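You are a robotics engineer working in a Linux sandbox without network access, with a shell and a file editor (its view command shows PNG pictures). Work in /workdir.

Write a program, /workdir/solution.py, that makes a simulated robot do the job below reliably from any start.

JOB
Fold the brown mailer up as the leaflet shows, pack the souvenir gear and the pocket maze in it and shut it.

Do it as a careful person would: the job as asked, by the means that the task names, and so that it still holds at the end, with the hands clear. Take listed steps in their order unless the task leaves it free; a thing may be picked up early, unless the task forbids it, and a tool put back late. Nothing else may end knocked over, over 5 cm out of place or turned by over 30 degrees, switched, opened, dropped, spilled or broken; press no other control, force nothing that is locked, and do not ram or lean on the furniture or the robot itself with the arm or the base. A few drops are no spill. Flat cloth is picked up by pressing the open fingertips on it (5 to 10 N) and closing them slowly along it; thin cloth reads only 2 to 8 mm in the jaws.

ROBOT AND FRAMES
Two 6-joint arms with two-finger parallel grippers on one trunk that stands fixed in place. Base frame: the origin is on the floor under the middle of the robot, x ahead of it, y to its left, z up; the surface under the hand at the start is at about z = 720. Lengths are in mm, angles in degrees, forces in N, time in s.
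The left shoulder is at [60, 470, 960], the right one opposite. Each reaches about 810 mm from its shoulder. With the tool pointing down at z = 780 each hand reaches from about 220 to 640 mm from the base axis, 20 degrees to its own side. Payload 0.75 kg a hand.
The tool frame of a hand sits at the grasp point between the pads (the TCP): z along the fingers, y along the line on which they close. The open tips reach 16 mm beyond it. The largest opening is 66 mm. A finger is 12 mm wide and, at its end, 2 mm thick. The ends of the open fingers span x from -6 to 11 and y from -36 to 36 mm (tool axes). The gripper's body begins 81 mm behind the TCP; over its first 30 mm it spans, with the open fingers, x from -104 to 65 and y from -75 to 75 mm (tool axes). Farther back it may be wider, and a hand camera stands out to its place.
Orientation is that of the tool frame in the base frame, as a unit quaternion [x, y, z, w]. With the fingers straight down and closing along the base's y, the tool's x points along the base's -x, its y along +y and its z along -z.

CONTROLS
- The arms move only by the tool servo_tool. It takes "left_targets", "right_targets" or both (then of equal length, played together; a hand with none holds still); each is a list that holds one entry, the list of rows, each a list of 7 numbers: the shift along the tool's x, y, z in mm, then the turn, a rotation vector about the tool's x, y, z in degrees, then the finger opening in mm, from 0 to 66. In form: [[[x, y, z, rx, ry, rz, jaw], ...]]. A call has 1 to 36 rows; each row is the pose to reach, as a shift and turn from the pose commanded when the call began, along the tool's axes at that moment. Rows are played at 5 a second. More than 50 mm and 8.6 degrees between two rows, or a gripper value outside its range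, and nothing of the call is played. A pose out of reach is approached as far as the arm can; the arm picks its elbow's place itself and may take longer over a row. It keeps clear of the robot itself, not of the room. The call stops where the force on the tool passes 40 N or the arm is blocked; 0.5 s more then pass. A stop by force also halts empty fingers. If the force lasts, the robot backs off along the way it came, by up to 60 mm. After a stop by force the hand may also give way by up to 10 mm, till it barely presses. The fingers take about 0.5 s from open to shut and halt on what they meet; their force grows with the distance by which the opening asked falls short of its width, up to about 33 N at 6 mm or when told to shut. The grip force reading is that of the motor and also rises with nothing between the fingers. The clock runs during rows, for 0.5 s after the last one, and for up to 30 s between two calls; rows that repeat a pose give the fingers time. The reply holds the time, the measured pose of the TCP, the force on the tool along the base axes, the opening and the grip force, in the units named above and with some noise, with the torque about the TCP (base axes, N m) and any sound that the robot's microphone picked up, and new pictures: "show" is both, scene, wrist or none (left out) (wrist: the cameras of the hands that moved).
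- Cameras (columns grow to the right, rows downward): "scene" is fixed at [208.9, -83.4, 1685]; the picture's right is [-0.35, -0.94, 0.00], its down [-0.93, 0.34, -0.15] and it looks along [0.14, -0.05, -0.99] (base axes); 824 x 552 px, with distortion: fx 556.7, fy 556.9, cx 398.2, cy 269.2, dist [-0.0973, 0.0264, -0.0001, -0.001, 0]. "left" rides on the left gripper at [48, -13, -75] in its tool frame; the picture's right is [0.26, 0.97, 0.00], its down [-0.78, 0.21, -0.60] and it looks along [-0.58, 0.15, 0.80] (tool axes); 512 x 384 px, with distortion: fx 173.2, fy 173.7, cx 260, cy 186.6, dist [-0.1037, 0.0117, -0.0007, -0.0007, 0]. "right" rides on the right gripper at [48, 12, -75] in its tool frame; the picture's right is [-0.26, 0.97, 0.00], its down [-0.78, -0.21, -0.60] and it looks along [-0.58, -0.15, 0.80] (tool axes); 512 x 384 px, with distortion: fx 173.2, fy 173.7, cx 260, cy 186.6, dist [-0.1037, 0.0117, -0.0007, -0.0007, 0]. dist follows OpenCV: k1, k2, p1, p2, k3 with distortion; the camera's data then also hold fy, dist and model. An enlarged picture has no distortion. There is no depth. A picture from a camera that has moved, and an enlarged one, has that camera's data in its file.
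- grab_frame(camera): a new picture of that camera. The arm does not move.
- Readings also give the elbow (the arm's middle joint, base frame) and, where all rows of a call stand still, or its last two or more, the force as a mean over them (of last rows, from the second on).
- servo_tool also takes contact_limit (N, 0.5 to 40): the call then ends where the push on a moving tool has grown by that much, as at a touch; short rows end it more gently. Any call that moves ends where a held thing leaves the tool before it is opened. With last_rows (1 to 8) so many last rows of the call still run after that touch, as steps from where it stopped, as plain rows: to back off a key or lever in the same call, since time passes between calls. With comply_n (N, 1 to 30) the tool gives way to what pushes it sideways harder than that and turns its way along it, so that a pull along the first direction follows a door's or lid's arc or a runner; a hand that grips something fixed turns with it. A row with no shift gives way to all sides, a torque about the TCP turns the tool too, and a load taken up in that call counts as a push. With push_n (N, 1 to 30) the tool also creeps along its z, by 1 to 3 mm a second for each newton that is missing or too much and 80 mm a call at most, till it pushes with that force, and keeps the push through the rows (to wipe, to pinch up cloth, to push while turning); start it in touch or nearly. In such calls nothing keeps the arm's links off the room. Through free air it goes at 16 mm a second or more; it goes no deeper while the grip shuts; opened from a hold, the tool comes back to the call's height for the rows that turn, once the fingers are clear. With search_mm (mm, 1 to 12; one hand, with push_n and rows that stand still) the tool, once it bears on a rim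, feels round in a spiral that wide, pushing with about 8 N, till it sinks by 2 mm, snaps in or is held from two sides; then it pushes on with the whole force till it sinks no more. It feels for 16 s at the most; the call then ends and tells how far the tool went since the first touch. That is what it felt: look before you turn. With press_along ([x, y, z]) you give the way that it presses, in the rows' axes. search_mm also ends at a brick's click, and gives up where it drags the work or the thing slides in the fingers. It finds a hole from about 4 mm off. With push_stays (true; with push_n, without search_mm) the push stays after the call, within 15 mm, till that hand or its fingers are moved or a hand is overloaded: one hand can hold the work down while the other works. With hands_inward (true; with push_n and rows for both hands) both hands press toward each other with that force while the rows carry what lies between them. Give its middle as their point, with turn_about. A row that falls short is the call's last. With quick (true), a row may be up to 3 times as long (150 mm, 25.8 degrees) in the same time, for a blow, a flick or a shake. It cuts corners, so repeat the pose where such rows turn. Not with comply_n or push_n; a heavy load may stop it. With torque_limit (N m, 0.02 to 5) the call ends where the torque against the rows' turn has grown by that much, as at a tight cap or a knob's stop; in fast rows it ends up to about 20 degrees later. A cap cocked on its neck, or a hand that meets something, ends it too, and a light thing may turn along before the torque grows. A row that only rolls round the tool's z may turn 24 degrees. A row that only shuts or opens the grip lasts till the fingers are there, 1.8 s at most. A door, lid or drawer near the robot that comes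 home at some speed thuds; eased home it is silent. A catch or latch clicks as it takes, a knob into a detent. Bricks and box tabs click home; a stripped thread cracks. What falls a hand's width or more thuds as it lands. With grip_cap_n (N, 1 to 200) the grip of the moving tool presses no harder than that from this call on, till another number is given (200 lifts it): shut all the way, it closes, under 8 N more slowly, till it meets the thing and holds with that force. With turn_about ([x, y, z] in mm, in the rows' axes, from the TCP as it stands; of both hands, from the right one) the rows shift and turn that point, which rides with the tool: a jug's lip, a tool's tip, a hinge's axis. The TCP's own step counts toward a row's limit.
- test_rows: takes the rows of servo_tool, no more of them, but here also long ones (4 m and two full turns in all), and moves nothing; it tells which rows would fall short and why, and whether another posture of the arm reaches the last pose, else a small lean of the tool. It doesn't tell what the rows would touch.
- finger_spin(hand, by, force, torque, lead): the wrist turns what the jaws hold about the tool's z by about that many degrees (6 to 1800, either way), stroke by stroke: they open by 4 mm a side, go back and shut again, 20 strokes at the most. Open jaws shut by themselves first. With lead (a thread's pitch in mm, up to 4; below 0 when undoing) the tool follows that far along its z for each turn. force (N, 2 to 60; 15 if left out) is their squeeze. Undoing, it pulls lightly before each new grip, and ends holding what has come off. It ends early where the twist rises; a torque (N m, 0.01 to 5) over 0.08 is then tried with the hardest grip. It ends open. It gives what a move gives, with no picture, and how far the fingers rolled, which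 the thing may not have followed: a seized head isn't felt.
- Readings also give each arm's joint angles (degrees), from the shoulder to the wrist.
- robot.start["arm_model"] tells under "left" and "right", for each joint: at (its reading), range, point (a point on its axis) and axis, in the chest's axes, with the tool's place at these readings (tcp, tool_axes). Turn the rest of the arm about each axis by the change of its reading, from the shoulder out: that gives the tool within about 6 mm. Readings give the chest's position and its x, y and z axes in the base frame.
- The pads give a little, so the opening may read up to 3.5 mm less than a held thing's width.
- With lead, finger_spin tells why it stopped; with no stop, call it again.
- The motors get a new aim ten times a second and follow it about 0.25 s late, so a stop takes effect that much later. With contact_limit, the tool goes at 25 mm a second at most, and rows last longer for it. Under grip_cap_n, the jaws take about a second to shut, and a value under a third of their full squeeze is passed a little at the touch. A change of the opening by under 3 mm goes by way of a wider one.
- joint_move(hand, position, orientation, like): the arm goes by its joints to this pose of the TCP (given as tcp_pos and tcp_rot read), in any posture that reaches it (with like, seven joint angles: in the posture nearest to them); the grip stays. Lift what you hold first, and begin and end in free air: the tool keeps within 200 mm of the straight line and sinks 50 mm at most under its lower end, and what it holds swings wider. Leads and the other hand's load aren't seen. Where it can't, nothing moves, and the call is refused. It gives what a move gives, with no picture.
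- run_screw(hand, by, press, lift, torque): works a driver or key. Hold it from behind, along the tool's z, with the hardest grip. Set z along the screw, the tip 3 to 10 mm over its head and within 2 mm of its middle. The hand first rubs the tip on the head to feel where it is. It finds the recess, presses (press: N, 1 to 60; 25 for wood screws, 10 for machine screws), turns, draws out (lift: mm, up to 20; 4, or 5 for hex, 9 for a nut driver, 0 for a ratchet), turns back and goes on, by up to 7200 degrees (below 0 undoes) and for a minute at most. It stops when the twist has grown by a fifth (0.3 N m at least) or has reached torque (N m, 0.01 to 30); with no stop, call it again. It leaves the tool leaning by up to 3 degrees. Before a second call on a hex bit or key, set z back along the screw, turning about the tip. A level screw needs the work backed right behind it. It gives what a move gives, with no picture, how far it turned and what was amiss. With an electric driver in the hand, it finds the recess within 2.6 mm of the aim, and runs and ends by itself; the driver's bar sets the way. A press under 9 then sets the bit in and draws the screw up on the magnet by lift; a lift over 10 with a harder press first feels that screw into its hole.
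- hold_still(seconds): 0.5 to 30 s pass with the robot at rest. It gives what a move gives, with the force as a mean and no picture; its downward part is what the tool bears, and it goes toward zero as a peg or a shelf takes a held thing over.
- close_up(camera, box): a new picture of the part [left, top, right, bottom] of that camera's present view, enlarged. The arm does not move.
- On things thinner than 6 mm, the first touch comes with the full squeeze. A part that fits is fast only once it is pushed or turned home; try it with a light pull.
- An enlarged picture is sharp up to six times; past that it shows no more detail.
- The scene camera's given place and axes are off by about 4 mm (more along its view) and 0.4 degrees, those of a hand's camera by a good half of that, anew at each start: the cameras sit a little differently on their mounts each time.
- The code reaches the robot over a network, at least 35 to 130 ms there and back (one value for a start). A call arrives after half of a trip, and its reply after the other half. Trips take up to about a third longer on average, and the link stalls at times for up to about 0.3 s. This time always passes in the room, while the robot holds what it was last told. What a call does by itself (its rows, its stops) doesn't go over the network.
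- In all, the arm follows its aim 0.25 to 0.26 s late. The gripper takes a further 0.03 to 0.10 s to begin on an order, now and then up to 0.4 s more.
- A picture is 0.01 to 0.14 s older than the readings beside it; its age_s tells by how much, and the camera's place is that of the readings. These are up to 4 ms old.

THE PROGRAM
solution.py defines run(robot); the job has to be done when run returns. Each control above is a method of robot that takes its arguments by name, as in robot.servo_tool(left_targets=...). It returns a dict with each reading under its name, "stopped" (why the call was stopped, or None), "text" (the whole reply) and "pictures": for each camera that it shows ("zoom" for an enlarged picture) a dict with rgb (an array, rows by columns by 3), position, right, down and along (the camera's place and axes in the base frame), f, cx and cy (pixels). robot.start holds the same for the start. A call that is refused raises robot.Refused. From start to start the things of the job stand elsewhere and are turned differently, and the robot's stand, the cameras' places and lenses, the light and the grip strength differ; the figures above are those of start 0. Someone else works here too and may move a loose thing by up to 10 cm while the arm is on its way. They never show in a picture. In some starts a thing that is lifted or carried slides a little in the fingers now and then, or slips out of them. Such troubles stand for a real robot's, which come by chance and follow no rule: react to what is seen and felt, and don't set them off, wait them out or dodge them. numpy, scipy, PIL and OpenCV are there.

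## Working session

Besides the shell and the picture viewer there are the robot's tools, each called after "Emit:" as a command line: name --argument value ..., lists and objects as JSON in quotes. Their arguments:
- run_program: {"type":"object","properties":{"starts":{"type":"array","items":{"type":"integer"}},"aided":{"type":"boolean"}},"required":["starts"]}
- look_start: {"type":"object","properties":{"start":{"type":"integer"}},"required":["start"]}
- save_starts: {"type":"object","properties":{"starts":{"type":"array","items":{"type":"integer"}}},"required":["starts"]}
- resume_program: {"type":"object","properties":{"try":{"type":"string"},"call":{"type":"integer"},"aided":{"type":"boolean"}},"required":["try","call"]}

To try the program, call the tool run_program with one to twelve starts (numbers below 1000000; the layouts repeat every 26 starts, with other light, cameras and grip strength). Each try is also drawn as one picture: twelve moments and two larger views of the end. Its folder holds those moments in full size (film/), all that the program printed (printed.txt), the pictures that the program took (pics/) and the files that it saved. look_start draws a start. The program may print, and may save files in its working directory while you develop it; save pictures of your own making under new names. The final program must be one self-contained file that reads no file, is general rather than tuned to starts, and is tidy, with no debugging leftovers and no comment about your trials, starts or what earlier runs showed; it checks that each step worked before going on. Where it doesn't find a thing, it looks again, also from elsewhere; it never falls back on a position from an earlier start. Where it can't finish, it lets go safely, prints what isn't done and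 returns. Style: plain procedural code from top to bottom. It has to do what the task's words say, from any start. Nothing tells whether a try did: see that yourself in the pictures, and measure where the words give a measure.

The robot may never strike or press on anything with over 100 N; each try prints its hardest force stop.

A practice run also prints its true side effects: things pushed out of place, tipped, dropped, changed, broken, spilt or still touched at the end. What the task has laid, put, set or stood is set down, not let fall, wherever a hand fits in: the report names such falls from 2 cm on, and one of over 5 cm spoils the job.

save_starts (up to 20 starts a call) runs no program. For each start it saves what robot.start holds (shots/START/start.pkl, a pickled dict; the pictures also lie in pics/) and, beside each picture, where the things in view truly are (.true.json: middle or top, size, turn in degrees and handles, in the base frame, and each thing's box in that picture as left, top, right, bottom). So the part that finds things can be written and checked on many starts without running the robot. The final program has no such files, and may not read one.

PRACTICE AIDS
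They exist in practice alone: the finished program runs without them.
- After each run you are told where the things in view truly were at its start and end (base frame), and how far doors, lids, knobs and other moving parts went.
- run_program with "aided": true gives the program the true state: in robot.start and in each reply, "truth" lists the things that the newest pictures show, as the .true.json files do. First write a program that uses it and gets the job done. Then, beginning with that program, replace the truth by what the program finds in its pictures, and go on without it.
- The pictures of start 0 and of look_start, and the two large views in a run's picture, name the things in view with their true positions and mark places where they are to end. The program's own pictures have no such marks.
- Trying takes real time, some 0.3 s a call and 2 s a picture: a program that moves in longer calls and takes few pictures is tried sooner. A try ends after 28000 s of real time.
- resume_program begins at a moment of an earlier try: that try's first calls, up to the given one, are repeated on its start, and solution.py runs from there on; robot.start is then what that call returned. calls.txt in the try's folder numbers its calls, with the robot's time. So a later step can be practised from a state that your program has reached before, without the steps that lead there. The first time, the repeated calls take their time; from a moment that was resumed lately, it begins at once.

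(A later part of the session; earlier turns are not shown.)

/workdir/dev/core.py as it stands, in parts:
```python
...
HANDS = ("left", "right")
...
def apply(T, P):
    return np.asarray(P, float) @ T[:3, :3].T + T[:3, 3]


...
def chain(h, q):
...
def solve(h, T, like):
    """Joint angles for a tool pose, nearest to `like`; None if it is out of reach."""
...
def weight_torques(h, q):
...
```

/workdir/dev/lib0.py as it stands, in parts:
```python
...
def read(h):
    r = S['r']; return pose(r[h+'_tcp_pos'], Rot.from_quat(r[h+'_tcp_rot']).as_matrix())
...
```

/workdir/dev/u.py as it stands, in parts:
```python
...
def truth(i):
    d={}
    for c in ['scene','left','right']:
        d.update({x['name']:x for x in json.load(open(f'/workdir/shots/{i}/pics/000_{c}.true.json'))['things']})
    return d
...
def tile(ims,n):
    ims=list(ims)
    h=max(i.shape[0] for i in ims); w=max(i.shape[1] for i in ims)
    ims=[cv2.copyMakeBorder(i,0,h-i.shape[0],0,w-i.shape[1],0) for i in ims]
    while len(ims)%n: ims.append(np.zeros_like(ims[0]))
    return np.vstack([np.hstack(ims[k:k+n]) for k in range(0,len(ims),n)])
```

Emit:
run_program --starts '[8,24]' --aided true

```text
start 8: the program ran to its end; ended at 339 s after 216 calls; force stops 0; side effects: none; picture: runs/018_start8/film.png
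truly, at the start (base frame, mm): brown mailer middle [320.0, 51.0, 721.0], turned -80.0 degrees; souvenir gear middle [447.0, -124.0, 728.0], turned 79.0 degrees; brown mailer inside top [324.0, 51.0, 723.0], turned -80.0 degrees; pocket maze middle [601.0, -73.0, 728.0], turned 18.0 degrees; brown mailer right inner wall middle [351.0, -130.0, 721.0], turned to 0.0 degrees (shut 90.0, open 0.0); brown mailer right wall top middle [345.0, -98.0, 721.0], turned to 0.0 degrees (shut 90.0, open 0.0); brown mailer right outer wall middle [340.0, -66.0, 721.0], turned to -0.0 degrees (shut 90.0, open 0.0); brown mailer right back ear middle [418.0, -42.0, 721.0], turned to 0.0 degrees (shut 90.0, open 0.0); brown mailer right front ear middle [259.0, -69.0, 721.0], turned to -0.0 degrees (shut 90.0, open 0.0); brown mailer right lid wing middle [497.0, -19.0, 721.0], turned to 0.0 degrees (shut 90.0, open 0.0); brown mailer left outer wall middle [301.0, 167.0, 721.0], turned to -0.0 degrees (shut 90.0, open 0.0); brown mailer back wall middle [401.0, 64.0, 721.0], turned to -0.0 degrees (shut 90.0, open 0.0); brown mailer left back ear middle [382.0, 171.0, 721.0], turned to 0.0 degrees (shut 90.0, open 0.0); brown mailer left wall top middle [295.0, 200.0, 721.0], turned to 0.0 degrees (shut 90.0, open 0.0); brown mailer front wall middle [240.0, 37.0, 721.0], turned to -0.0 degrees (shut 90.0, open 0.0); brown mailer left front ear middle [223.0, 144.0, 721.0], turned to -0.0 degrees (shut 90.0, open 0.0)
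truly, at the end (base frame, mm): brown mailer middle [339.0, 76.0, 722.0], turned -81.0 degrees; souvenir gear middle [447.0, -124.0, 728.0], turned 79.0 degrees; brown mailer inside top [343.0, 77.0, 723.0], turned -81.0 degrees; pocket maze middle [601.0, -73.0, 728.0], turned 18.0 degrees; brown mailer front wall middle [259.0, 64.0, 722.0], turned to 0.1 degrees (shut 90.0, open 0.0); brown mailer right front ear middle [276.0, -43.0, 722.0], turned to 0.2 degrees (shut 90.0, open 0.0); brown mailer right outer wall middle [358.0, -40.0, 722.0], turned to 0.0 degrees (shut 90.0, open 0.0); brown mailer left front ear middle [243.0, 170.0, 722.0], turned to 0.0 degrees (shut 90.0, open 0.0); brown mailer back wall middle [421.0, 89.0, 722.0], turned to 0.0 degrees (shut 90.0, open 0.0); brown mailer left outer wall middle [321.0, 193.0, 722.0], turned to 0.2 degrees (shut 90.0, open 0.0); brown mailer right wall top middle [363.0, -73.0, 722.0], turned to 0.1 degrees (shut 90.0, open 0.0); brown mailer right back ear middle [436.0, -18.0, 722.0], turned to 0.2 degrees (shut 90.0, open 0.0); brown mailer left wall top middle [316.0, 225.0, 722.0], turned to -0.0 degrees (shut 90.0, open 0.0); brown mailer right inner wall middle [368.0, -105.0, 722.0], turned to 0.0 degrees (shut 90.0, open 0.0); brown mailer left back ear middle [403.0, 195.0, 722.0], turned to 0.0 degrees (shut 90.0, open 0.0); brown mailer left inner wall middle [311.0, 257.0, 722.0], turned to -0.0 degrees (shut 90.0, open 0.0)
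truly, parts that move: brown mailer right inner wall turns from 90 (shut) to 0 (open) degrees: 0 at the start, 0 to 0 on the way, 0 at the end; brown mailer right wall top turns from 90 (shut) to 0 (open) degrees: 0 at the start, 0 to 0.1 on the way, 0.1 at the end; brown mailer right outer wall turns from 90 (shut) to 0 (open) degrees: -0 at the start, -0 to 0.3 on the way, 0 at the end; brown mailer right back ear turns from 90 (shut) to 0 (open) degrees: 0 at the start, 0 to 0.2 on the way, 0.2 at the end; brown mailer right front ear turns from 90 (shut) to 0 (open) degrees: -0 at the start, -0 to 0.2 on the way, 0.2 at the end; brown mailer right lid wing turns from 90 (shut) to 0 (open) degrees: 0 at the start, 0 to 0.1 on the way, 0.1 at the end; brown mailer left outer wall turns from 90 (shut) to 0 (open) degrees: -0 at the start, -0 to 0.4 on the way, 0.2 at the end; brown mailer back wall turns from 90 (shut) to 0 (open) degrees: -0 at the start, -0 to -0 on the way, 0 at the end
rot 38.5 F [ 0.6 -0.4  3.2] w 0.2 q [  58   36   99   -2   38 -159]
free l tip [-63.6  -8.2  36.9] err [-12.6 -29.   24.9] rot 38.2 F [ 2.4 -0.1  0.6] w 0.2 q [56 37 93 -1 57 13]
press l tip [-61.3  -5.5  28.3] err [-10.3 -26.4  33.3] rot 38.2 F [2.4 1.3 2.7] w 0.2 q [55 38 93 -2 55 13]
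free l tip [ 8.6  0.2 45. ] err [12.4 27.9 33. ] rot 40.1 F [-1.5 -0.9  4. ] w 0.2 q [  58   34  100    4   29 -167]
press l tip [ 6.5 -0.4 28.4] err [10.4 27.2 33.4] rot 40.2 F [2.1 0.6 3.5] w 0.2 q [  58   36  101    5   27 -168]
free r tip [25.8 -4.1 71.7] err [ 4.7 12.8 59.7] rot 2.7 F [17.8 -8.7  6.4] w 0.1 q [ 63  46  67  -3  62 150]
press r tip [25.2 -4.2 71.5] err [ 4.  12.7 76.5] rot 2.6 F [15.6 -9.2  5.9] w 0.1 q [ 63  46  67  -3  62 150]
free r tip [68.3 -5.6  1.7] err [  8.1   7.4 -10.3] rot 3.2 F [ 11.6 -10.8   9.9] w 0.1 q [ 56  53  68   9  62 -39]
press r tip [64.5 -2.6  1.7] err [ 4.3 10.4  6.7] rot 2.3 F [ 1.4 -1.2 12. ] w 0.1 q [ 56  53  68  10  60 -39]
free r tip [ 75.5 -19.9   1.7] err [ 15.   14.9 -10.3] rot 4.5 F [13.6 -3.4 10.8] w 0.1 q [ 55  52  71  14  61 -46]
press r tip [ 71.1 -16.4   1.7] err [10.7 18.3  6.7] rot 3.8 F [ 7.3  3.2 16.3] w 0.1 q [ 55  52  71  14  60 -47]
free r tip [ 71.  -26.9   1.5] err [ 19.8   9.4 -10.5] rot 6.5 F [ 12.  -10.   10.9] w 0.1 q [ 54  60  57  17  78 -44]
press r tip [ 68.2 -25.4   1.3] err [17.  10.9  6.3] rot 5.9 F [ 4.4 -3.7 13.2] w 0.1 q [ 54  60  57  18  77 -45]
free r tip [59.2  0.9  2.1] err [20.4 10.8 -9.9] rot 6.2 F [ 9.3 -7.7 15. ] w 0.1 q [50 47 86 38 39 25]
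press r tip [54.6  4.6  1.9] err [15.8 14.5  6.9] rot 5.5 F [ 7.8 -4.9 28.9] w 0.1 q [50 47 86 40 37 23]
free r tip [86.2 -3.8  2.2] err [19.6  7.6 -9.8] rot 6.1 F [ 8.4 -8.4 13.2] w 0.1 q [ 47  41 108  97  24 -32]
press r tip [80.9  1.1  1.9] err [14.2 12.5  6.9] rot 5.0 F [ 11.9 -11.4  27.2] w 0.1 q [ 47  42 107 101  24 -37]
free r tip [71.2 -7.   3.3] err [19.5 10.7 -8.7] rot 6.0 F [ 7.6 -7.4 12.3] w 0.1 q [46 49 85 47 48 98]
press r tip [69.9 -3.5  3.1] err [18.2 14.2  8.1] rot 6.0 F [14.3 -9.7 29.2] w 0.1 q [46 49 85 49 48 96]
free r tip [39.9  4.1  2.6] err [19.1 12.8 -9.4] rot 5.9 F [ 6.4 -4.9 11.8] w 0.1 q [49 56 66 34 60 21]
press r tip [36.9  6.3  2.6] err [16.  15.   7.6] rot 5.3 F [ 4.9 -0.7 26.2] w 0.1 q [49 57 66 36 59 19]
free r tip [ 36.3 -14.9   2.9] err [18.7 11.7 -9.1] rot 6.2 F [ 9.  -7.4 15.6] w 0.1 q [47 52 82 60 50 -7]
press r tip [ 31.3 -11.3   2.5] err [13.6 15.3  7.5] rot 5.5 F [ 13.3 -11.8  28.5] w 0.1 q [47 53 82 62 49 -9]

start 24: the program ran to its end; ended at 345 s after 216 calls; force stops 0; side effects: none; picture: runs/018_start24/film.png
truly, at the start (base frame, mm): brown mailer middle [385.0, 130.0, 721.0], turned -87.0 degrees; souvenir gear middle [325.0, -133.0, 728.0], turned 99.0 degrees; brown mailer inside top [389.0, 130.0, 723.0], turned -87.0 degrees; pocket maze middle [504.0, -106.0, 728.0], turned 41.0 degrees; brown mailer front wall middle [303.0, 126.0, 721.0], turned to 0.0 degrees (shut 90.0, open 0.0); brown mailer right front ear middle [310.0, 18.0, 721.0], turned to -0.0 degrees (shut 90.0, open 0.0); brown mailer left front ear middle [299.0, 234.0, 721.0], turned to -0.0 degrees (shut 90.0, open 0.0); brown mailer right inner wall middle [394.0, -53.0, 721.0], turned to 0.0 degrees (shut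 90.0, open 0.0); brown mailer right wall top middle [392.0, -21.0, 721.0], turned to 0.0 degrees (shut 90.0, open 0.0); brown mailer left outer wall middle [379.0, 248.0, 721.0], turned to -0.0 degrees (shut 90.0, open 0.0); brown mailer right outer wall middle [391.0, 12.0, 721.0], turned to -0.0 degrees (shut 90.0, open 0.0); brown mailer left wall top middle [377.0, 281.0, 721.0], turned to 0.0 degrees (shut 90.0, open 0.0); brown mailer back wall middle [467.0, 134.0, 721.0], turned to -0.0 degrees (shut 90.0, open 0.0); brown mailer left inner wall middle [376.0, 313.0, 721.0], turned to 0.0 degrees (shut 90.0, open 0.0); brown mailer left back ear middle [460.0, 242.0, 721.0], turned to 0.0 degrees (shut 90.0, open 0.0); brown mailer right back ear middle [471.0, 26.0, 721.0], turned to 0.0 degrees (shut 90.0, open 0.0)
truly, at the end (base frame, mm): brown mailer middle [413.0, 122.0, 722.0], turned -88.0 degrees; souvenir gear middle [325.0, -133.0, 728.0], turned 99.0 degrees; brown mailer inside top [417.0, 122.0, 723.0], turned -88.0 degrees; pocket maze middle [504.0, -106.0, 728.0], turned 41.0 degrees; brown mailer left front ear middle [330.0, 227.0, 722.0], turned to 0.0 degrees (shut 90.0, open 0.0); brown mailer left inner wall middle [408.0, 305.0, 722.0], turned to -0.0 degrees (shut 90.0, open 0.0); brown mailer left wall top middle [409.0, 272.0, 722.0], turned to 0.0 degrees (shut 90.0, open 0.0); brown mailer left outer wall middle [410.0, 240.0, 722.0], turned to 0.0 degrees (shut 90.0, open 0.0); brown mailer front wall middle [332.0, 119.0, 722.0], turned to 0.1 degrees (shut 90.0, open 0.0); brown mailer left back ear middle [491.0, 232.0, 722.0], turned to 0.0 degrees (shut 90.0, open 0.0); purple lead middle [343.0, 605.0, 723.0]; purple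 plug middle [450.0, 568.0, 728.0], turned -90.0 degrees; brown mailer right inner wall middle [418.0, -61.0, 722.0], turned to -0.0 degrees (shut 90.0, open 0.0); brown mailer back wall middle [495.0, 124.0, 722.0], turned to -0.0 degrees (shut 90.0, open 0.0); brown mailer left lid wing middle [573.0, 225.0, 722.0], turned to 0.0 degrees (shut 90.0, open 0.0); brown mailer right wall top middle [417.0, -29.0, 722.0], turned to -0.0 degrees (shut 90.0, open 0.0)
truly, parts that move: brown mailer front wall turns from 90 (shut) to 0 (open) degrees: 0 at the start, 0 to 0.2 on the way, 0.1 at the end; brown mailer right front ear turns from 90 (shut) to 0 (open) degrees: -0 at the start, -0 to -0 on the way, 0 at the end; brown mailer left front ear turns from 90 (shut) to 0 (open) degrees: -0 at the start, -0 to -0 on the way, 0 at the end; brown mailer right inner wall turns from 90 (shut) to 0 (open) degrees: 0 at the start, 0 to 0 on the way, -0 at the end; brown mailer right wall top turns from 90 (shut) to 0 (open) degrees: 0 at the start, 0 to 0 on the way, -0 at the end; brown mailer left outer wall turns from 90 (shut) to 0 (open) degrees: -0 at the start, -0 to -0 on the way, 0 at the end; brown mailer right outer wall turns from 90 (shut) to 0 (open) degrees: -0 at the start, -0 to 0.2 on the way, 0 at the end; brown mailer left wall top turns from 90 (shut) to 0 (open) degrees: 0 at the start, 0 to 0 on the way, 0 at the end
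9.3] rot 0.7 F [-7.9 -8.2 20.1] w 0.1 q [ 48  36 105 -18  26  66]
free l tip [-45.  -24.7  11.9] err [-0.4 -1.5 -0.1] rot 0.4 F [-4.  -6.   4.6] w 0.1 q [ 24  42 107  59  54  51]
press l tip [-41.6 -21.7   5.8] err [ 3.   1.6 10.8] rot 1.2 F [ -9.5 -11.4  23.7] w 0.1 q [ 24  44 106  60  54  49]
free l tip [-21.9   7.9  11.6] err [-0.5 -0.3 -0.4] rot 0.3 F [-3.7 -4.6  3.5] w 0.1 q [ 42  35 105   7  27  42]
press l tip [-17.8  11.1   3.5] err [3.6 2.9 8.5] rot 1.0 F [-6.8 -6.3 15.8] w 0.1 q [ 42  36 105   7  25  42]
free r tip [76.3 24.5 12.4] err [-0.1  0.8  0.4] rot 0.1 F [ 7.7 -7.2  4. ] w 0.1 q [ 52  54  71  28  27 -52]
press r tip [73.  27.2  5.1] err [-3.4  3.5 10.1] rot 1.3 F [ 3.6 -4.1 11. ] w 0.1 q [ 52  55  70  29  25 -54]
free r tip [ 33.2 -32.5  13.5] err [-0.3  0.9  1.5] rot 0.2 F [ 5.9 -5.   5.5] w 0.1 q [ 54  54  75  61  26 -96]
press r tip [ 29.4 -30.1   6.4] err [-4.1  3.3 11.4] rot 1.2 F [ 2.1  1.3 11.1] w 0.1 q [  55   56   74   64   25 -100]
free r tip [39.6 -5.9 12.4] err [-0.3  0.2  0.4] rot 0.3 F [10.9 -7.   4.9] w 0.1 q [ 59  56  65   6  29 -37]
press r tip [36.  -3.1  5. ] err [-3.9  3.  10. ] rot 1.1 F [13.  -7.7  9.9] w 0.1 q [ 59  57  65   7  27 -38]
free r tip [ 46.1 -29.4  12.3] err [0.2 0.1 0.3] rot 0.1 F [ 8.8 -6.4  3.8] w 0.1 q [54 55 68 38 35 22]
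press r tip [ 43.5 -27.9   2.3] err [-2.4  1.5  7.3] rot 0.7 F [ 5.2 -5.  11.6] w 0.1 q [54 57 67 39 34 20]
free r tip [ 18.3 -31.9  12.5] err [0.3 0.6 0.5] rot 0.2 F [ 7.7 -5.9  5.4] w 0.1 q [57 55 74 56 20 92]
press r tip [ 13.8 -30.7   5.3] err [-4.3  1.7 10.3] rot 1.0 F [ 8.3 -6.2 11.1] w 0.1 q [57 56 73 60 19 88]
free r tip [69.4 -9.5 12.1] err [-0.2 -0.2  0.1] rot 0.4 F [ 8.2 -5.8  4.5] w 0.1 q [ 58  52  71   6  30 -34]
press r tip [66.  -7.6  4.4] err [-3.6  1.7  9.4] rot 0.9 F [12.2 -7.4 10.9] w 0.1 q [ 58  53  71   7  28 -34]
free r tip [ 65.4 -20.6  12.6] err [0.9 0.7 0.6] rot 0.2 F [ 6.9 -6.1  5.6] w 0.1 q [ 53  51  81  57  23 -84]
press r tip [ 60.6 -19.4   6. ] err [-4.   1.8 11. ] rot 1.1 F [10.  -7.8 12.9] w 0.1 q [ 53  52  80  61  22 -88]
free r tip [ 34.6 -17.2  11.9] err [ 0.1  0.5 -0.1] rot 0.3 F [ 9.2 -7.   4.4] w 0.1 q [ 59  55  69  12  24 -44]
press r tip [ 30.7 -14.7   5.2] err [-3.7  3.  10.2] rot 1.0 F [11.5 -8.6  9.8] w 0.1 q [ 59  56  68  13  23 -45]
free r tip [69.5 -3.7 12.2] err [ 0.  -0.6  0.2] rot 0.3 F [ 8.2 -6.   4.8] w 0.1 q [54 51 76 29 23 28]
press r tip [66.4 -1.2  3. ] err [-3.1  1.9  8. ] rot 0.7 F [ 0.4 -1.  10.3] w 0.1 q [54 53 76 31 21 26]
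```

```bash
cd /workdir/dev; cat > t7.py <<'EOF'
import pickle,sys
exec(open('core.py').read())
np.set_printoptions(precision=2,suppress=True,linewidth=200)
for run in ('018_start24','018_start8'):
  L=pickle.load(open(f'../runs/{run}/log.pkl','rb'))
  for h in HANDS:
    D=[];TA=[];G=[];W=[];tags=[]
    for e in L:
        if h not in e: continue
        C,way,q,F,tag,moved=e[h]
        if not moved: continue
        qc=solve(h,C,q)
        if qc is None or np.abs(qc-q).max()>4.5: continue
        T,pts,pins=chain(h,q)
        Jv=np.cross(pins,T[:3,3]-pts)*1e-3
        tau=Jv@F[:3]+pins@F[3:]
        D.append(qc-q);TA.append(-tau);G.append(weight_torques(h,q));W.append(way);tags.append(tag)
    D,TA,G,W=map(np.array,(D,TA,G,W)); free=np.array([t!='press' for t in tags])
    print(run,h,len(D))
    for j in range(6):
        A=np.c_[TA[:,j],G[:,j],np.ones(len(D))]; x=np.linalg.lstsq(A,D[:,j],rcond=None)[0]
        B=np.c_[W[:,j],G[:,j],W[:,j]*G[:,j],np.ones(len(D))][free]; y=np.linalg.lstsq(B,D[free,j],rcond=None)[0]
        B2=B; z=np.linalg.lstsq(B,TA[free,j],rcond=None)[0]
        print(j,'deg/Nm,g,c',x,'res %.3f'%np.std(A@x-D[:,j]),'| free way,g,wg,c',y,'res %.3f'%np.std(B@y-D[free,j]),'| tau',z,'res %.2f'%np.std(B@z-TA[free,j]), 'g range',G[:,j].min().round(1),G[:,j].max().round(1))
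EOF
python3 t7.py; head -30 ../runs/018_start8/printed.txt | cut -c1-220
```

```text
018_start24 left 107
0 deg/Nm,g,c [0.11 0.   0.07] res 0.164 | free way,g,wg,c [0.15 0.   0.   0.04] res 0.084 | tau [ 0.19  0.    0.   -0.09] res 0.51 g range 0.0 0.0
1 deg/Nm,g,c [ 0.36  0.33 -3.4 ] res 0.649 | free way,g,wg,c [ 0.35 -0.09  0.09 -0.6 ] res 0.093 | tau [ 0.78 -0.44 -0.    2.97] res 0.87 g range 4.4 8.9
2 deg/Nm,g,c [ 0.19 -0.07  0.01] res 0.154 | free way,g,wg,c [ 0.22 -0.02  0.07 -0.19] res 0.133 | tau [ 0.37  0.34  0.57 -1.25] res 0.61 g range 2.1 4.1
3 deg/Nm,g,c [ 0.03 -0.91 -0.08] res 0.280 | free way,g,wg,c [ 0.12 -0.91 -0.09 -0.14] res 0.217 | tau [-0.01 -0.4   0.04  0.03] res 0.25 g range -0.4 0.1
4 deg/Nm,g,c [ 0.14 -0.39 -0.09] res 0.345 | free way,g,wg,c [ 0.27 -0.24 -0.05 -0.04] res 0.179 | tau [-0.11 -0.14 -1.17 -0.41] res 1.19 g range -0.5 0.3
5 deg/Nm,g,c [-0.82  0.    0.05] res 0.369 | free way,g,wg,c [ 0.17  0.   -0.    0.12] res 0.294 | tau [-0.01  0.   -0.    0.  ] res 0.04 g range -0.0 0.0
018_start24 right 107
0 deg/Nm,g,c [0.02 0.   0.02] res 0.143 | free way,g,wg,c [0.12 0.   0.   0.02] res 0.080 | tau [0.02 0.   0.   0.04] res 0.80 g range 0.0 0.0
1 deg/Nm,g,c [ 0.4   0.26 -3.96] res 0.953 | free way,g,wg,c [ 0.67 -0.13  0.07 -0.35] res 0.102 | tau [11.88 -1.37 -1.06 13.61] res 0.86 g range 4.4 11.2
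2 deg/Nm,g,c [ 0.19  0.16 -0.98] res 0.217 | free way,g,wg,c [ 0.69 -0.32 -0.04  1.04] res 0.191 | tau [-2.02 -1.55  1.03  6.5 ] res 0.61 g range 3.8 4.7
3 deg/Nm,g,c [ 0.18 -0.71  0.06] res 0.428 | free way,g,wg,c [ 0.22 -0.51  0.45  0.18] res 0.351 | tau [ 0.05 -0.05  0.3  -0.  ] res 0.14 g range -0.5 0.2
4 deg/Nm,g,c [-0.04 -0.21 -0.25] res 0.326 | free way,g,wg,c [ 0.21 -0.23  0.38 -0.16] res 0.184 | tau [ 0.4  -2.1  -3.26  0.43] res 1.55 g range -0.0 0.5
5 deg/Nm,g,c [-1.38  0.   -0.04] res 0.456 | free way,g,wg,c [ 0.23  0.    0.   -0.09] res 0.378 | tau [-0.01 -0.   -0.    0.  ] res 0.04 g range -0.0 0.0
018_start8 left 73
0 deg/Nm,g,c [0.14 0.   0.03] res 0.152 | free way,g,wg,c [0.14 0.   0.   0.02] res 0.098 | tau [ 0.2   0.    0.   -0.09] res 0.49 g range 0.0 0.0
1 deg/Nm,g,c [ 0.37  0.11 -1.6 ] res 0.717 | free way,g,wg,c [ 0.97 -0.15  0.02 -0.08] res 0.092 | tau [ 0.49 -0.34  0.04  2.24] res 0.83 g range 4.4 9.4
2 deg/Nm,g,c [ 0.18  0.02 -0.35] res 0.184 | free way,g,wg,c [ 0.25  0.06  0.05 -0.47] res 0.135 | tau [ 1.98  0.15  0.   -0.64] res 0.79 g range 2.5 4.1
3 deg/Nm,g,c [ 0.19 -1.31 -0.07] res 0.350 | free way,g,wg,c [ 0.27 -0.91  0.14 -0.1 ] res 0.239 | tau [-0.01 -0.35 -0.    0.01] res 0.25 g range -0.3 0.2
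4 deg/Nm,g,c [ 0.07 -0.32 -0.11] res 0.351 | free way,g,wg,c [ 0.3  -0.65  0.21 -0.08] res 0.193 | tau [-0.18 -0.28 -0.99 -0.37] res 1.16 g range -0.4 0.3
5 deg/Nm,g,c [-2.91  0.   -0.04] res 0.458 | free way,g,wg,c [ 0.3   0.   -0.    0.05] res 0.339 | tau [-0.    0.   -0.    0.01] res 0.03 g range -0.0 0.0
018_start8 right 33
0 deg/Nm,g,c [0.01 0.   1.3 ] res 1.061 | free way,g,wg,c [0.26 0.   0.   1.04] res 1.069 | tau [0.46 0.   0.   0.13] res 1.22 g range 0.0 0.0
1 deg/Nm,g,c [ 0.06 -0.41  1.15] res 1.303 | free way,g,wg,c [ 9.58 -1.11 -0.96  8.45] res 1.174 | tau [-0.48 -0.26  0.12  1.46] res 1.53 g range 4.4 10.6
2 deg/Nm,g,c [ 0.02 -3.24 14.27] res 1.306 | free way,g,wg,c [-11.25  -1.55   2.7    7.04] res 1.194 | tau [-10.32   0.1    3.3   -0.84] res 1.03 g range 3.6 4.5
3 deg/Nm,g,c [0.57 0.87 1.66] res 1.294 | free way,g,wg,c [1.1  2.45 3.59 1.69] res 1.150 | tau [0.22 0.3  0.95 0.24] res 0.23 g range -0.4 0.2
4 deg/Nm,g,c [ 0.31  9.04 -1.4 ] res 1.071 | free way,g,wg,c [ 0.45  6.96  0.7  -1.65] res 1.036 | tau [ 0.12 -0.52 -0.71 -2.02] res 1.37 g range -0.2 0.3
5 deg/Nm,g,c [ 4.05  0.   -2.09] res 1.423 | free way,g,wg,c [ 0.44  0.   -0.   -1.93] res 1.621 | tau [ 0.03  0.   -0.   -0.05] res 0.13 g range -0.0 0.0
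calib 12 1.1603620982076124 [-0.7  0.  -0.3  3.4 -1.5 -2.3 -2.2  0.1 -0.7 -0.4 -0.2 -0.1 -0.   0.3 -0.1 -1.8  0.  -0.1 -1.   0.6 -1.9  0.  -0.  -0.   5.3  3.7 -0.7] [324.5  46.4 720. ]
MARK calibrated call 16 t 50.0
free l tip [-38.9  36.5  13. ] err [0.1 0.4 1. ] rot 0.2 F [-7.4 -3.5  3.9] w 0.2 q [ 57  38  99 -20  35  84]
press l tip [-35.6  38.4   4. ] err [3.5 2.4 9. ] rot 0.9 F [-10.9  -4.4  17.7] w 0.2 q [ 57  39  99 -22  33  85]
free l tip [-3.1 18.7 13.1] err [-0.1  0.7  1.1] rot 0.5 F [-6.  -3.9  3.2] w 0.2 q [47 41 96 37 37 31]
press l tip [-0.  19.5  3.9] err [3.  1.5 8.9] rot 0.7 F [-9.3 -4.5 13.3] w 0.2 q [47 43 95 39 36 28]
free l tip [-10.   -2.4  12.5] err [-0.1 -0.2  0.5] rot 0.3 F [-7.9 -4.   3.2] w 0.2 q [ 48  46  85  25  56 124]
press l tip [-7.8 -0.8  4. ] err [2.  1.5 9. ] rot 0.6 F [-2.8  2.8 16. ] w 0.2 q [ 48  47  85  26  54 123]
free l tip [-79.7 -19.5  12. ] err [-0.2 -0.5 -0. ] rot 0.1 F [-5.7 -3.5  4.3] w 0.2 q [ 44  35 110  39  39  16]
press l tip [-76.9 -18.1   4.1] err [2.6 0.9 9.1] rot 0.8 F [-10.7  -4.1  18.3] w 0.2 q [ 44  36 110  41  38  13]
free l tip [-49.8  -7.1  12.8] err [ 0.1 -0.7  0.8] rot 0.3 F [-5.3 -3.4  4.9] w 0.2 q [ 48  33 117  68  22 -15]
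press l tip [-46.5  -4.3   2.9] err [3.4 2.  7.9] rot 0.8 F [-10.2  -6.   17.3] w 0.2 q [ 47  35 116  73  22 -21]
free l tip [-73.8  -0.9  12.9] err [-0.  -0.   0.9] rot 0.3 F [-6.4 -5.2  4. ] w 0.2 q [ 46  38 100  22  48 -52]
press l tip [-70.9  -0.7   3.7] err [2.9 0.2 8.7] rot 0.5 F [-9.8 -6.2 17.2] w 0.2 q [ 46  39 100  23  47 -53]
free l tip [-28.1  -6.8  39. ] err [-3.6 -8.5 27. ] rot 38.1 F [-2.  -1.6  3.5] w 0.2 q [  58   34   99   -3   40 -159]
press l tip [-28.6  -4.8  22.6] err [-4.1 -6.5 27.6] rot 38.5 F [ 0.6 -0.4  3.2] w 0.2 q [  58   36   99   -2   38 -159]
free l tip [-63.6  -8.2  36.9] err [-12.6 -29.   24.9] rot 38.2 F [ 2.4 -0.1  0.6] w 0.2 q [56 37 93 -1 57 13]
press l tip [-61.3  -5.5  28.3] err [-10.3 -26.4  33.3] rot 38.2 F [2.4 1.3 2.7] w 0.2 q [55 38 93 -2 55 13]
free l tip [ 8.6  0.2 45. ] err [12.4 27.9 33. ] rot 40.1 F [-1.5 -0.9  4. ] w 0.2 q [  58   34  100    4   29 -167]
press l tip [ 6.5 -0.4 28.4] err [10.4 27.2 33.4] rot 40.2 F [2.1 0.6 3.5] w 0.2 q [  58   36  101    5   27 -168]
free r tip [25.8 -4.1 71.7] err [ 4.7 12.8 59.7] rot 2.7 F [17.8 -8.7  6.4] w 0.1 q [ 63  46  67  -3  62 150]
press r tip [25.2 -4.2 71.5] err [ 4.  12.7 76.5] rot 2.6 F [15.6 -9.2  5.9] w 0.1 q [ 63  46  67  -3  62 150]
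free r tip [68.3 -5.6  1.7] err [  8.1   7.4 -10.3] rot 3.2 F [ 11.6 -10.8   9.9] w 0.1 q [ 56  53  68   9  62 -39]
press r tip [64.5 -2.6  1.7] err [ 4.3 10.4  6.7] rot 2.3 F [ 1.4 -1.2 12. ] w 0.1 q [ 56  53  68  10  60 -39]
free r tip [ 75.5 -19.9   1.7] err [ 15.   14.9 -10.3] rot 4.5 F [13.6 -3.4 10.8] w 0.1 q [ 55  52  71  14  61 -46]
press r tip [ 71.1 -16.4   1.7] err [10.7 18.3  6.7] rot 3.8 F [ 7.3  3.2 16.3] w 0.1 q [ 55  52  71  14  60 -47]
free r tip [ 71.  -26.9   1.5] err [ 19.8   9.4 -10.5] rot 6.5 F [ 12.  -10.   10.9] w 0.1 q [ 54  60  57  17  78 -44]
press r tip [ 68.2 -25.4   1.3] err [17.  10.9  6.3] rot 5.9 F [ 4.4 -3.7 13.2] w 0.1 q [ 54  60  57  18  77 -45]
free r tip [59.2  0.9  2.1] err [20.4 10.8 -9.9] rot 6.2 F [ 9.3 -7.7 15. ] w 0.1 q [50 47 86 38 39 25]
press r tip [54.6  4.6  1.9] err [15.8 14.5  6.9] rot 5.5 F [ 7.8 -4.9 28.9] w 0.1 q [50 47 86 40 37 23]
```

View /workdir/pics/ov0.png

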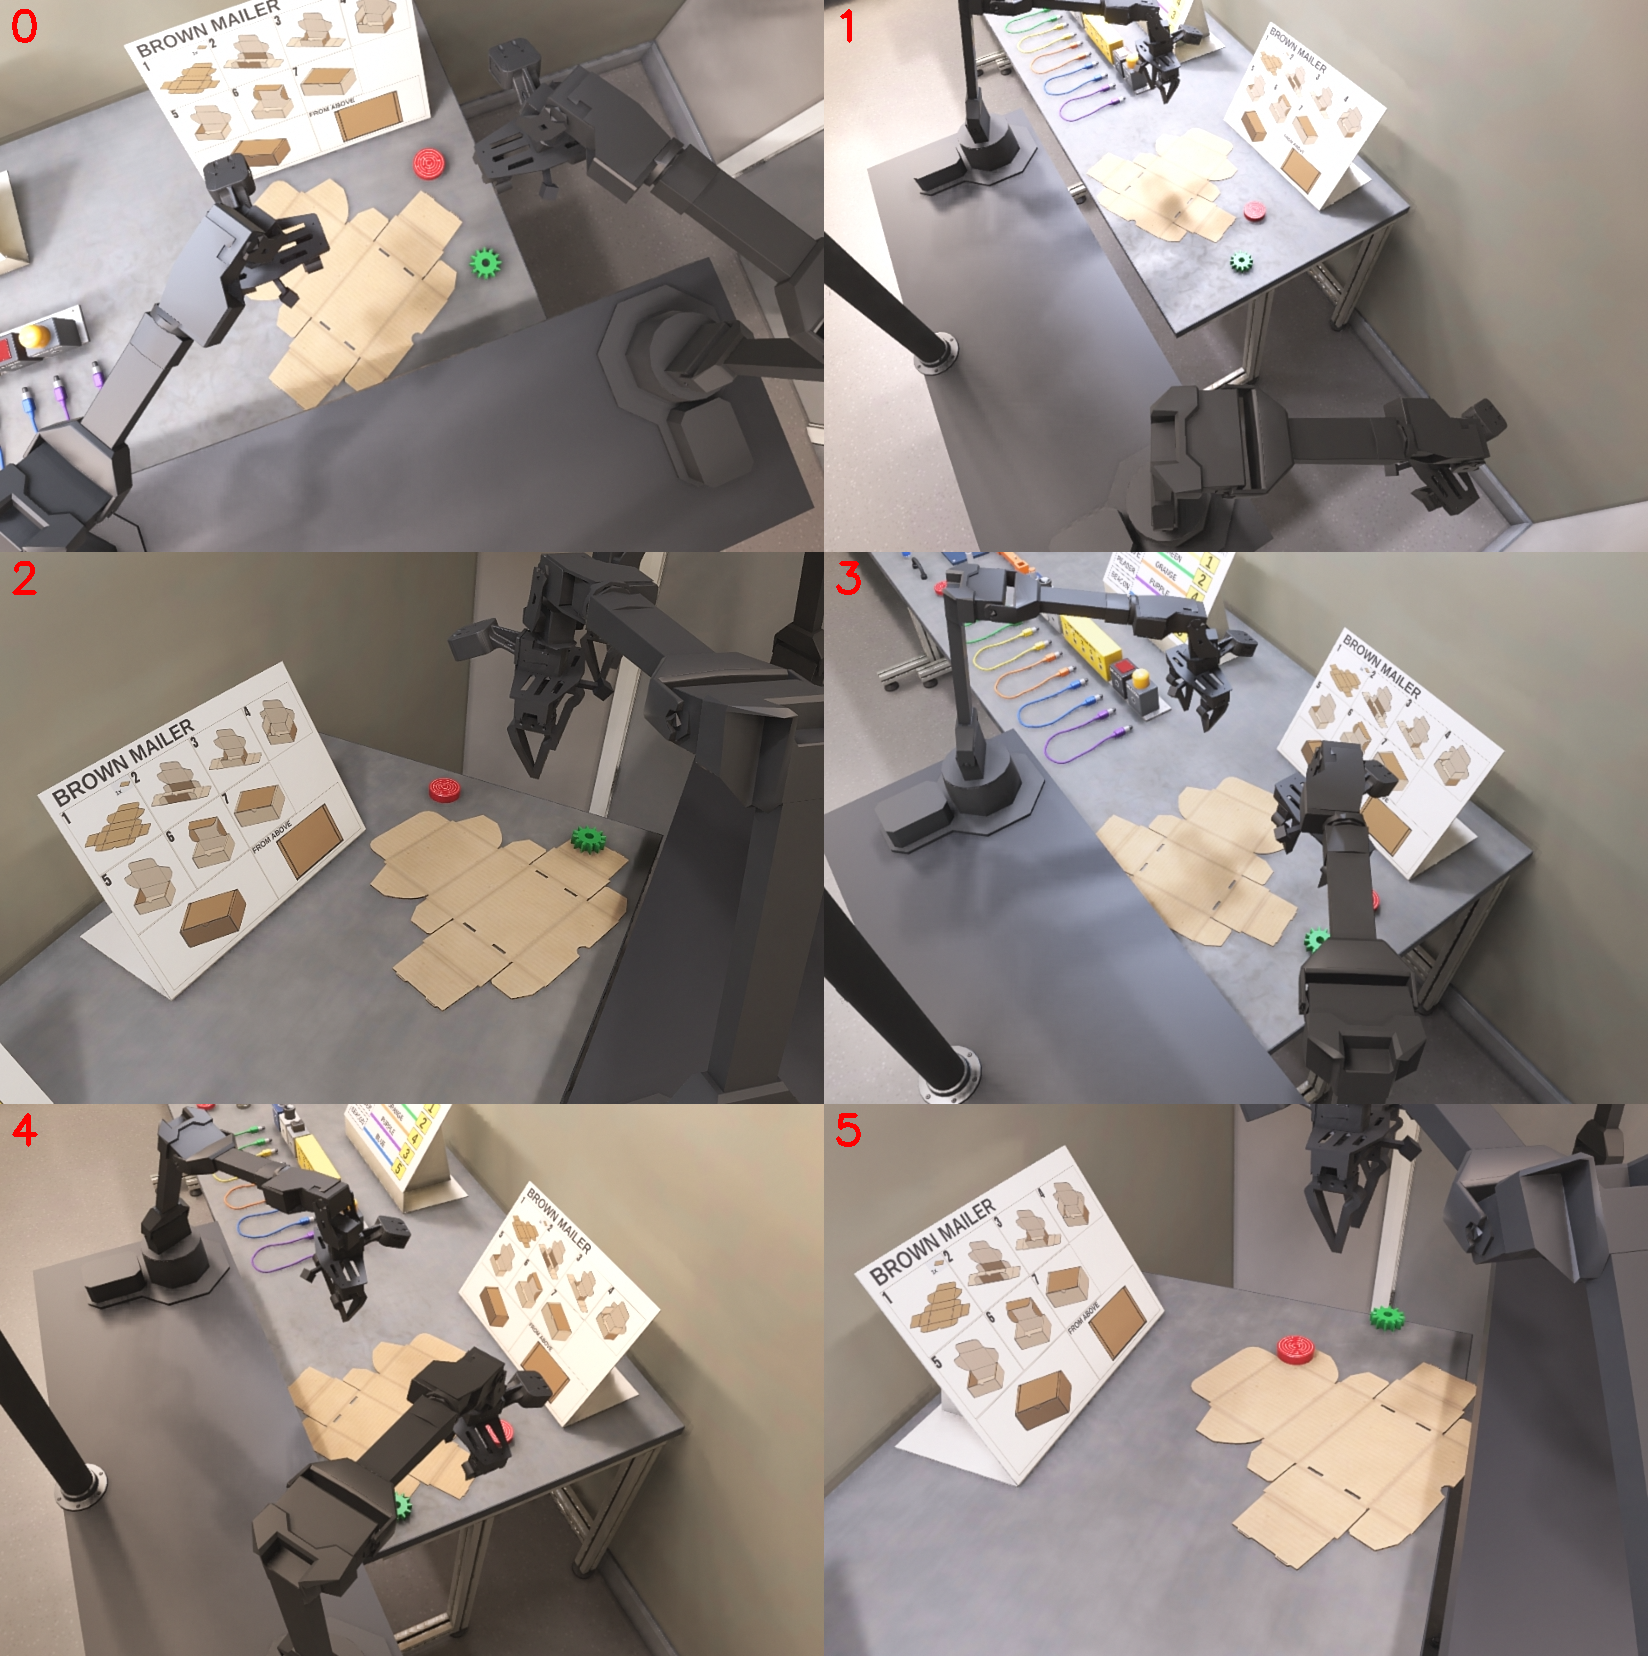

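```bash
cd /workdir/dev; python3 - <<'EOF'
from u import *
for i in range(26):
    t=truth(i); m=t.get('brown mailer',{})
    print(i,m.get('centre',[0,0])[:2],m.get('yaw'),[t.get(k,{}).get('centre') for k in ('souvenir gear','pocket maze')],[ (k,v.get('centre')) for k,v in t.items() if not any(s in k for s in ('mailer','gear','maze'))][:2])
EOF
```

```text
0 [318.0, -67.0] -59.0 [[303.0, -281.0, 728.0], [506.0, -253.0, 728.0]] []
1 [388.0, 223.0] -64.0 [[458.0, -71.0, 728.0], [569.0, 41.0, 728.0]] []
2 [335.0, 81.0] -109.0 [[293.0, -111.0, 731.0], [559.0, -127.0, 728.0]] []
3 [299.0, 157.0] -68.0 [[404.0, -101.0, 728.0], [526.0, -84.0, 728.0]] []
4 [325.0, -11.0] -58.0 [[286.0, -186.0, 730.0], [531.0, -117.0, 728.0]] []
5 [289.0, 23.0] -113.0 [[323.0, -282.0, 728.0], [437.0, -141.0, 731.0]] []
6 [307.0, -39.0] -83.0 [[231.0, -217.0, 728.0], [491.0, -206.0, 728.0]] []
7 [388.0, 144.0] -90.0 [[359.0, -144.0, 728.0], [507.0, -49.0, 728.0]] []
8 [320.0, 51.0] -80.0 [[447.0, -124.0, 728.0], [601.0, -73.0, 728.0]] []
9 [362.0, 40.0] -124.0 [[364.0, -175.0, 728.0], [524.0, -168.0, 730.0]] []
10 [402.0, 178.0] -55.0 [[487.0, -99.0, 728.0], [591.0, -236.0, 728.0]] []
11 [365.0, 141.0] -97.0 [[373.0, -141.0, 728.0], [608.0, -125.0, 728.0]] []
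12 [352.0, -6.0] -56.0 [[374.0, -241.0, 728.0], [529.0, -222.0, 728.0]] []
13 [369.0, 113.0] -69.0 [[355.0, -179.0, 728.0], [478.0, -153.0, 728.0]] []
14 [366.0, 133.0] -96.0 [[350.0, -147.0, 728.0], [614.0, -109.0, 728.0]] []
15 [349.0, 135.0] -60.0 [[346.0, -194.0, 728.0], [560.0, -167.0, 728.0]] []
16 [320.0, 151.0] -67.0 [[257.0, -81.0, 728.0], [543.0, -23.0, 728.0]] []
17 [264.0, 71.0] -110.0 [[220.0, -204.0, 728.0], [354.0, -204.0, 728.0]] []
18 [353.0, 89.0] -81.0 [[325.0, -117.0, 731.0], [518.0, -125.0, 728.0]] []
19 [348.0, 142.0] -77.0 [[343.0, -168.0, 728.0], [489.0, -111.0, 728.0]] []
20 [305.0, 98.0] -91.0 [[334.0, -167.0, 728.0], [474.0, -200.0, 728.0]] []
21 [323.0, 22.0] -90.0 [[393.0, -141.0, 730.0], [571.0, -43.0, 731.0]] []
22 [360.0, 27.0] -127.0 [[337.0, -220.0, 728.0], [448.0, -142.0, 731.0]] []
23 [297.0, -27.0] -95.0 [[378.0, -250.0, 728.0], [591.0, -198.0, 728.0]] []
24 [385.0, 130.0] -87.0 [[325.0, -133.0, 728.0], [504.0, -106.0, 728.0]] []
25 [336.0, 153.0] -106.0 [[371.0, -122.0, 728.0], [258.0, -39.0, 731.0]] []
```

```bash
cd /workdir/dev; cat > t7.py <<'EOF'
import pickle,sys
exec(open('core.py').read())
np.set_printoptions(precision=3,suppress=True,linewidth=200)
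rows={}
for run,h in (('018_start24','left'),('018_start24','right'),('018_start8','left')):
    L=pickle.load(open(f'../runs/{run}/log.pkl','rb'))
    D=[];X=[];W=[];tags=[];JT=[]
    for e in L:
        if h not in e: continue
        C,way,q,F,tag,moved=e[h]
        if not moved: continue
        qc=solve(h,C,q)
        if qc is None or np.abs(qc-q).max()>6.5 or (tag!='press' and np.abs(qc-q).max()>3): continue
        T,pts,pins=chain(h,q)
        g=weight_torques(h,q)
        lat=(T[0,0]*pins[:,1]-T[1,0]*pins[:,0])
        D.append(qc-q);X.append((g,lat));W.append(way);tags.append(tag)
        JT.append(np.cross(pins,apply(T,[2.5,0,16])-pts)*1e-3)
    rows[run,h]=tuple(map(np.array,(D,X,W,tags,JT)))
def feats(X,W,j): return np.c_[W[:,j],W[:,j]*np.abs(X[:,0,j]),X[:,0,j],X[:,1,j],np.ones(len(W))]
Y=[]
for j in range(6):
    A=[];b=[]
    for k,(D,X,W,tags,JT) in rows.items():
        f=tags!='press'; a=feats(X[f],W[f],j); y=np.linalg.lstsq(a,D[f,j],rcond=None)[0]; A.append(a);b.append(D[f,j])
        print('   ',j,k,y,'%.3f'%np.std(a@y-D[f,j]))
    A=np.vstack(A);b=np.concatenate(b);y=np.linalg.lstsq(A,b,rcond=None)[0];print(j,y,'%.3f'%np.std(A@y-b)); Y.append(y)
# press data
E=[];J=[]
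for k,(D,X,W,tags,JT) in rows.items():
    for i in range(len(D)-1):
        if tags[i]=='press' and tags[i+1]!='press':
            e=np.array([D[i,j]-feats(X[i:i+1],W[i:i+1],j)[0]@Y[j] for j in range(6)]); E.append(e);J.append(JT[i]); print(k[1],e,JT[i]@[0,0,-10])
E=np.array(E);J=np.array(J);n=len(E)
def res(x):
    c=np.r_[x[0],0.147,x[1:5]]; F=x[5:].reshape(n,3); return np.r_[((np.einsum('nij,nj->ni',J,F)*np.radians(1)*57.3*c-E)/[.1,.1,.1,.3,.2,.3]).ravel(),F[:,:2].ravel()/4]
r=least_squares(res,np.r_[.13,.12,.9,.4,1,np.tile([0,0,-10],n)]);print(r.x[:5],np.sqrt(np.mean(r.fun**2)));print(r.x[5:].reshape(n,3).round(1).T)
EOF
python3 t7.py
```

```text
    0 ('018_start24', 'left') [0.148 0.    0.    0.    0.039] 0.084
    0 ('018_start24', 'right') [0.118 0.    0.    0.    0.013] 0.087
    0 ('018_start8', 'left') [0.139 0.    0.    0.    0.019] 0.098
0 [0.137 0.    0.    0.    0.026] 0.091
    1 ('018_start24', 'left') [ 0.388  0.083 -0.095 -0.015 -0.566] 0.092
    1 ('018_start24', 'right') [ 0.701  0.062 -0.12  -0.02  -0.396] 0.102
    1 ('018_start8', 'left') [ 0.966  0.02  -0.147 -0.003 -0.09 ] 0.092
1 [ 0.422  0.085 -0.12  -0.02  -0.376] 0.114
    2 ('018_start24', 'left') [ 0.221  0.073 -0.016  0.006 -0.199] 0.133
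    2 ('018_start24', 'right') [ 0.9   -0.1   -0.483  0.018  1.706] 0.185
    2 ('018_start8', 'left') [ 0.241  0.056  0.049  0.012 -0.443] 0.135
2 [ 0.235  0.064 -0.057  0.009 -0.081] 0.161
    3 ('018_start24', 'left') [ 0.124  0.032 -0.854  0.158 -0.068] 0.216
    3 ('018_start24', 'right') [ 0.15   0.071 -1.006  0.051  0.09 ] 0.362
    3 ('018_start8', 'left') [ 0.371 -0.566 -0.823  0.195 -0.016] 0.228
3 [ 0.162  0.056 -0.921  0.201  0.001] 0.290
    4 ('018_start24', 'left') [ 0.263  0.056 -0.268  0.073 -0.015] 0.176
    4 ('018_start24', 'right') [ 0.178  0.494 -0.189  0.06  -0.132] 0.189
    4 ('018_start8', 'left') [ 0.265  0.237 -0.526 -0.021 -0.082] 0.193
4 [ 0.247  0.216 -0.373  0.042 -0.052] 0.192
    5 ('018_start24', 'left') [ 0.167  0.    -0.     0.168  0.134] 0.292
    5 ('018_start24', 'right') [ 0.208  0.     0.     0.043 -0.105] 0.389
    5 ('018_start8', 'left') [0.291 0.    0.    0.146 0.081] 0.337
5 [ 0.22   0.    -0.     0.051  0.03 ] 0.355
left [ 0.096  1.042  0.23  -0.03  -0.241  0.463] [ 0.     4.722  2.426  0.132  0.448 -0.002]
left [ 0.     0.919  0.19  -0.115 -0.566 -0.068] [ 0.     4.71   2.192 -0.638 -0.298 -0.009]
left [ 0.029  1.304  0.17   0.015 -0.313 -0.234] [ 0.     4.331  2.097 -0.392 -1.071 -0.   ]
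left [ 0.008  1.004  0.329 -0.102 -0.534  0.054] [ 0.     4.619  2.3   -0.353  0.15   0.001]
left [ 0.143  1.084  0.075  0.093 -0.507  0.069] [ 0.     4.252  2.043 -0.03   0.173 -0.001]
left [ 0.061  1.025  0.069 -0.361 -0.736 -0.003] [ 0.     4.217  1.769 -0.54  -0.493 -0.006]
left [ 0.065  1.11   0.26  -0.225 -0.412  0.873] [ 0.     4.626  2.369  0.165  0.412 -0.003]
left [ 0.008  1.338 -0.118 -0.25  -0.606  0.049] [ 0.     3.921  1.409 -0.774 -1.197  0.003]
left [-0.015  0.965  0.229  0.055  0.02  -0.17 ] [ 0.     4.643  2.379 -0.084  0.493 -0.005]
right [ 0.025  0.855 -0.215 -0.803  0.619  0.188] [ 0.     6.357  3.558 -0.362  0.84   0.002]
right [ 0.011  0.904  0.084 -0.536  0.103  0.13 ] [ 0.     6.374  3.56  -0.624  0.074  0.004]
right [ 0.097  0.703  0.226 -0.473  0.247  0.515] [ 0.     6.492  3.648 -0.095  1.079  0.006]
right [ 0.017  0.598 -0.079 -0.48   0.015  0.153] [ 0.     6.27   3.431 -0.651  0.45  -0.014]
right [-0.099  0.788  0.168 -0.422  0.07   0.184] [ 0.     6.519  3.687 -0.484  0.34  -0.005]
right [-0.044  0.77   0.171 -0.298 -0.002  0.344] [ 0.     6.217  3.449 -0.093  0.959  0.004]
right [ 0.009  0.966  0.035 -0.929 -0.177  0.531] [ 0.     6.173  3.437 -0.519  0.181  0.002]
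right [ 0.018  0.7    0.355 -0.163 -0.011  0.4  ] [ 0.     6.475  3.656 -0.139  1.125  0.006]
right [-0.005  0.615  0.153 -0.202 -0.099  0.244] [ 0.     6.244  3.489 -0.33   0.845 -0.013]
left [ 0.047  0.995  0.191  0.032 -0.266  0.075] [ 0.     4.767  2.403  0.276  0.251 -0.002]
left [ 0.03   0.988  0.05   0.125 -0.187 -0.242] [ 0.     4.896  2.416 -0.54  -0.055 -0.009]
left [ 0.077  1.003 -0.088  0.085 -0.465 -0.032] [ 0.     4.735  2.134 -0.589 -0.322  0.008]
left [ 0.078  1.314 -0.175 -0.17  -0.319 -0.048] [ 0.     4.001  1.747 -0.496 -0.423 -0.008]
left [-0.03   1.038  0.118  0.748  0.037 -0.86 ] [ 0.     4.404  2.184 -0.378 -0.448 -0.013]
left [-0.077  1.031  0.153 -0.27  -0.65  -0.247] [ 0.     4.189  1.824 -0.392 -0.309 -0.007]
[ 0.047  0.034  0.204  0.417 28.55 ] 0.8808077170852288
[[  0.7   2.6  -3.5   3.5   2.1   2.4   1.2  -2.8   1.6  -1.5  -0.5  -1.9   0.7   1.3   1.3   0.7   0.3   2.    0.3   0.7  -0.6  -0.8  -2.2   2.6]
 [ -5.1  -2.   -2.6  -0.8  -5.8  -2.6  -6.9  -1.4  -0.8  -0.3  -0.3   1.    2.5  -1.8   1.8   0.1   1.7   3.   -3.1  -2.   -4.3  -4.3   0.5  -1.1]
 [-17.1 -15.1 -19.2 -16.8 -20.3 -18.6 -19.4 -20.8 -15.1  -8.5  -9.5  -7.4  -7.1  -8.1  -9.2 -10.8  -8.   -7.9 -15.7 -14.6 -15.4 -23.1 -14.9 -18.3]]
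```

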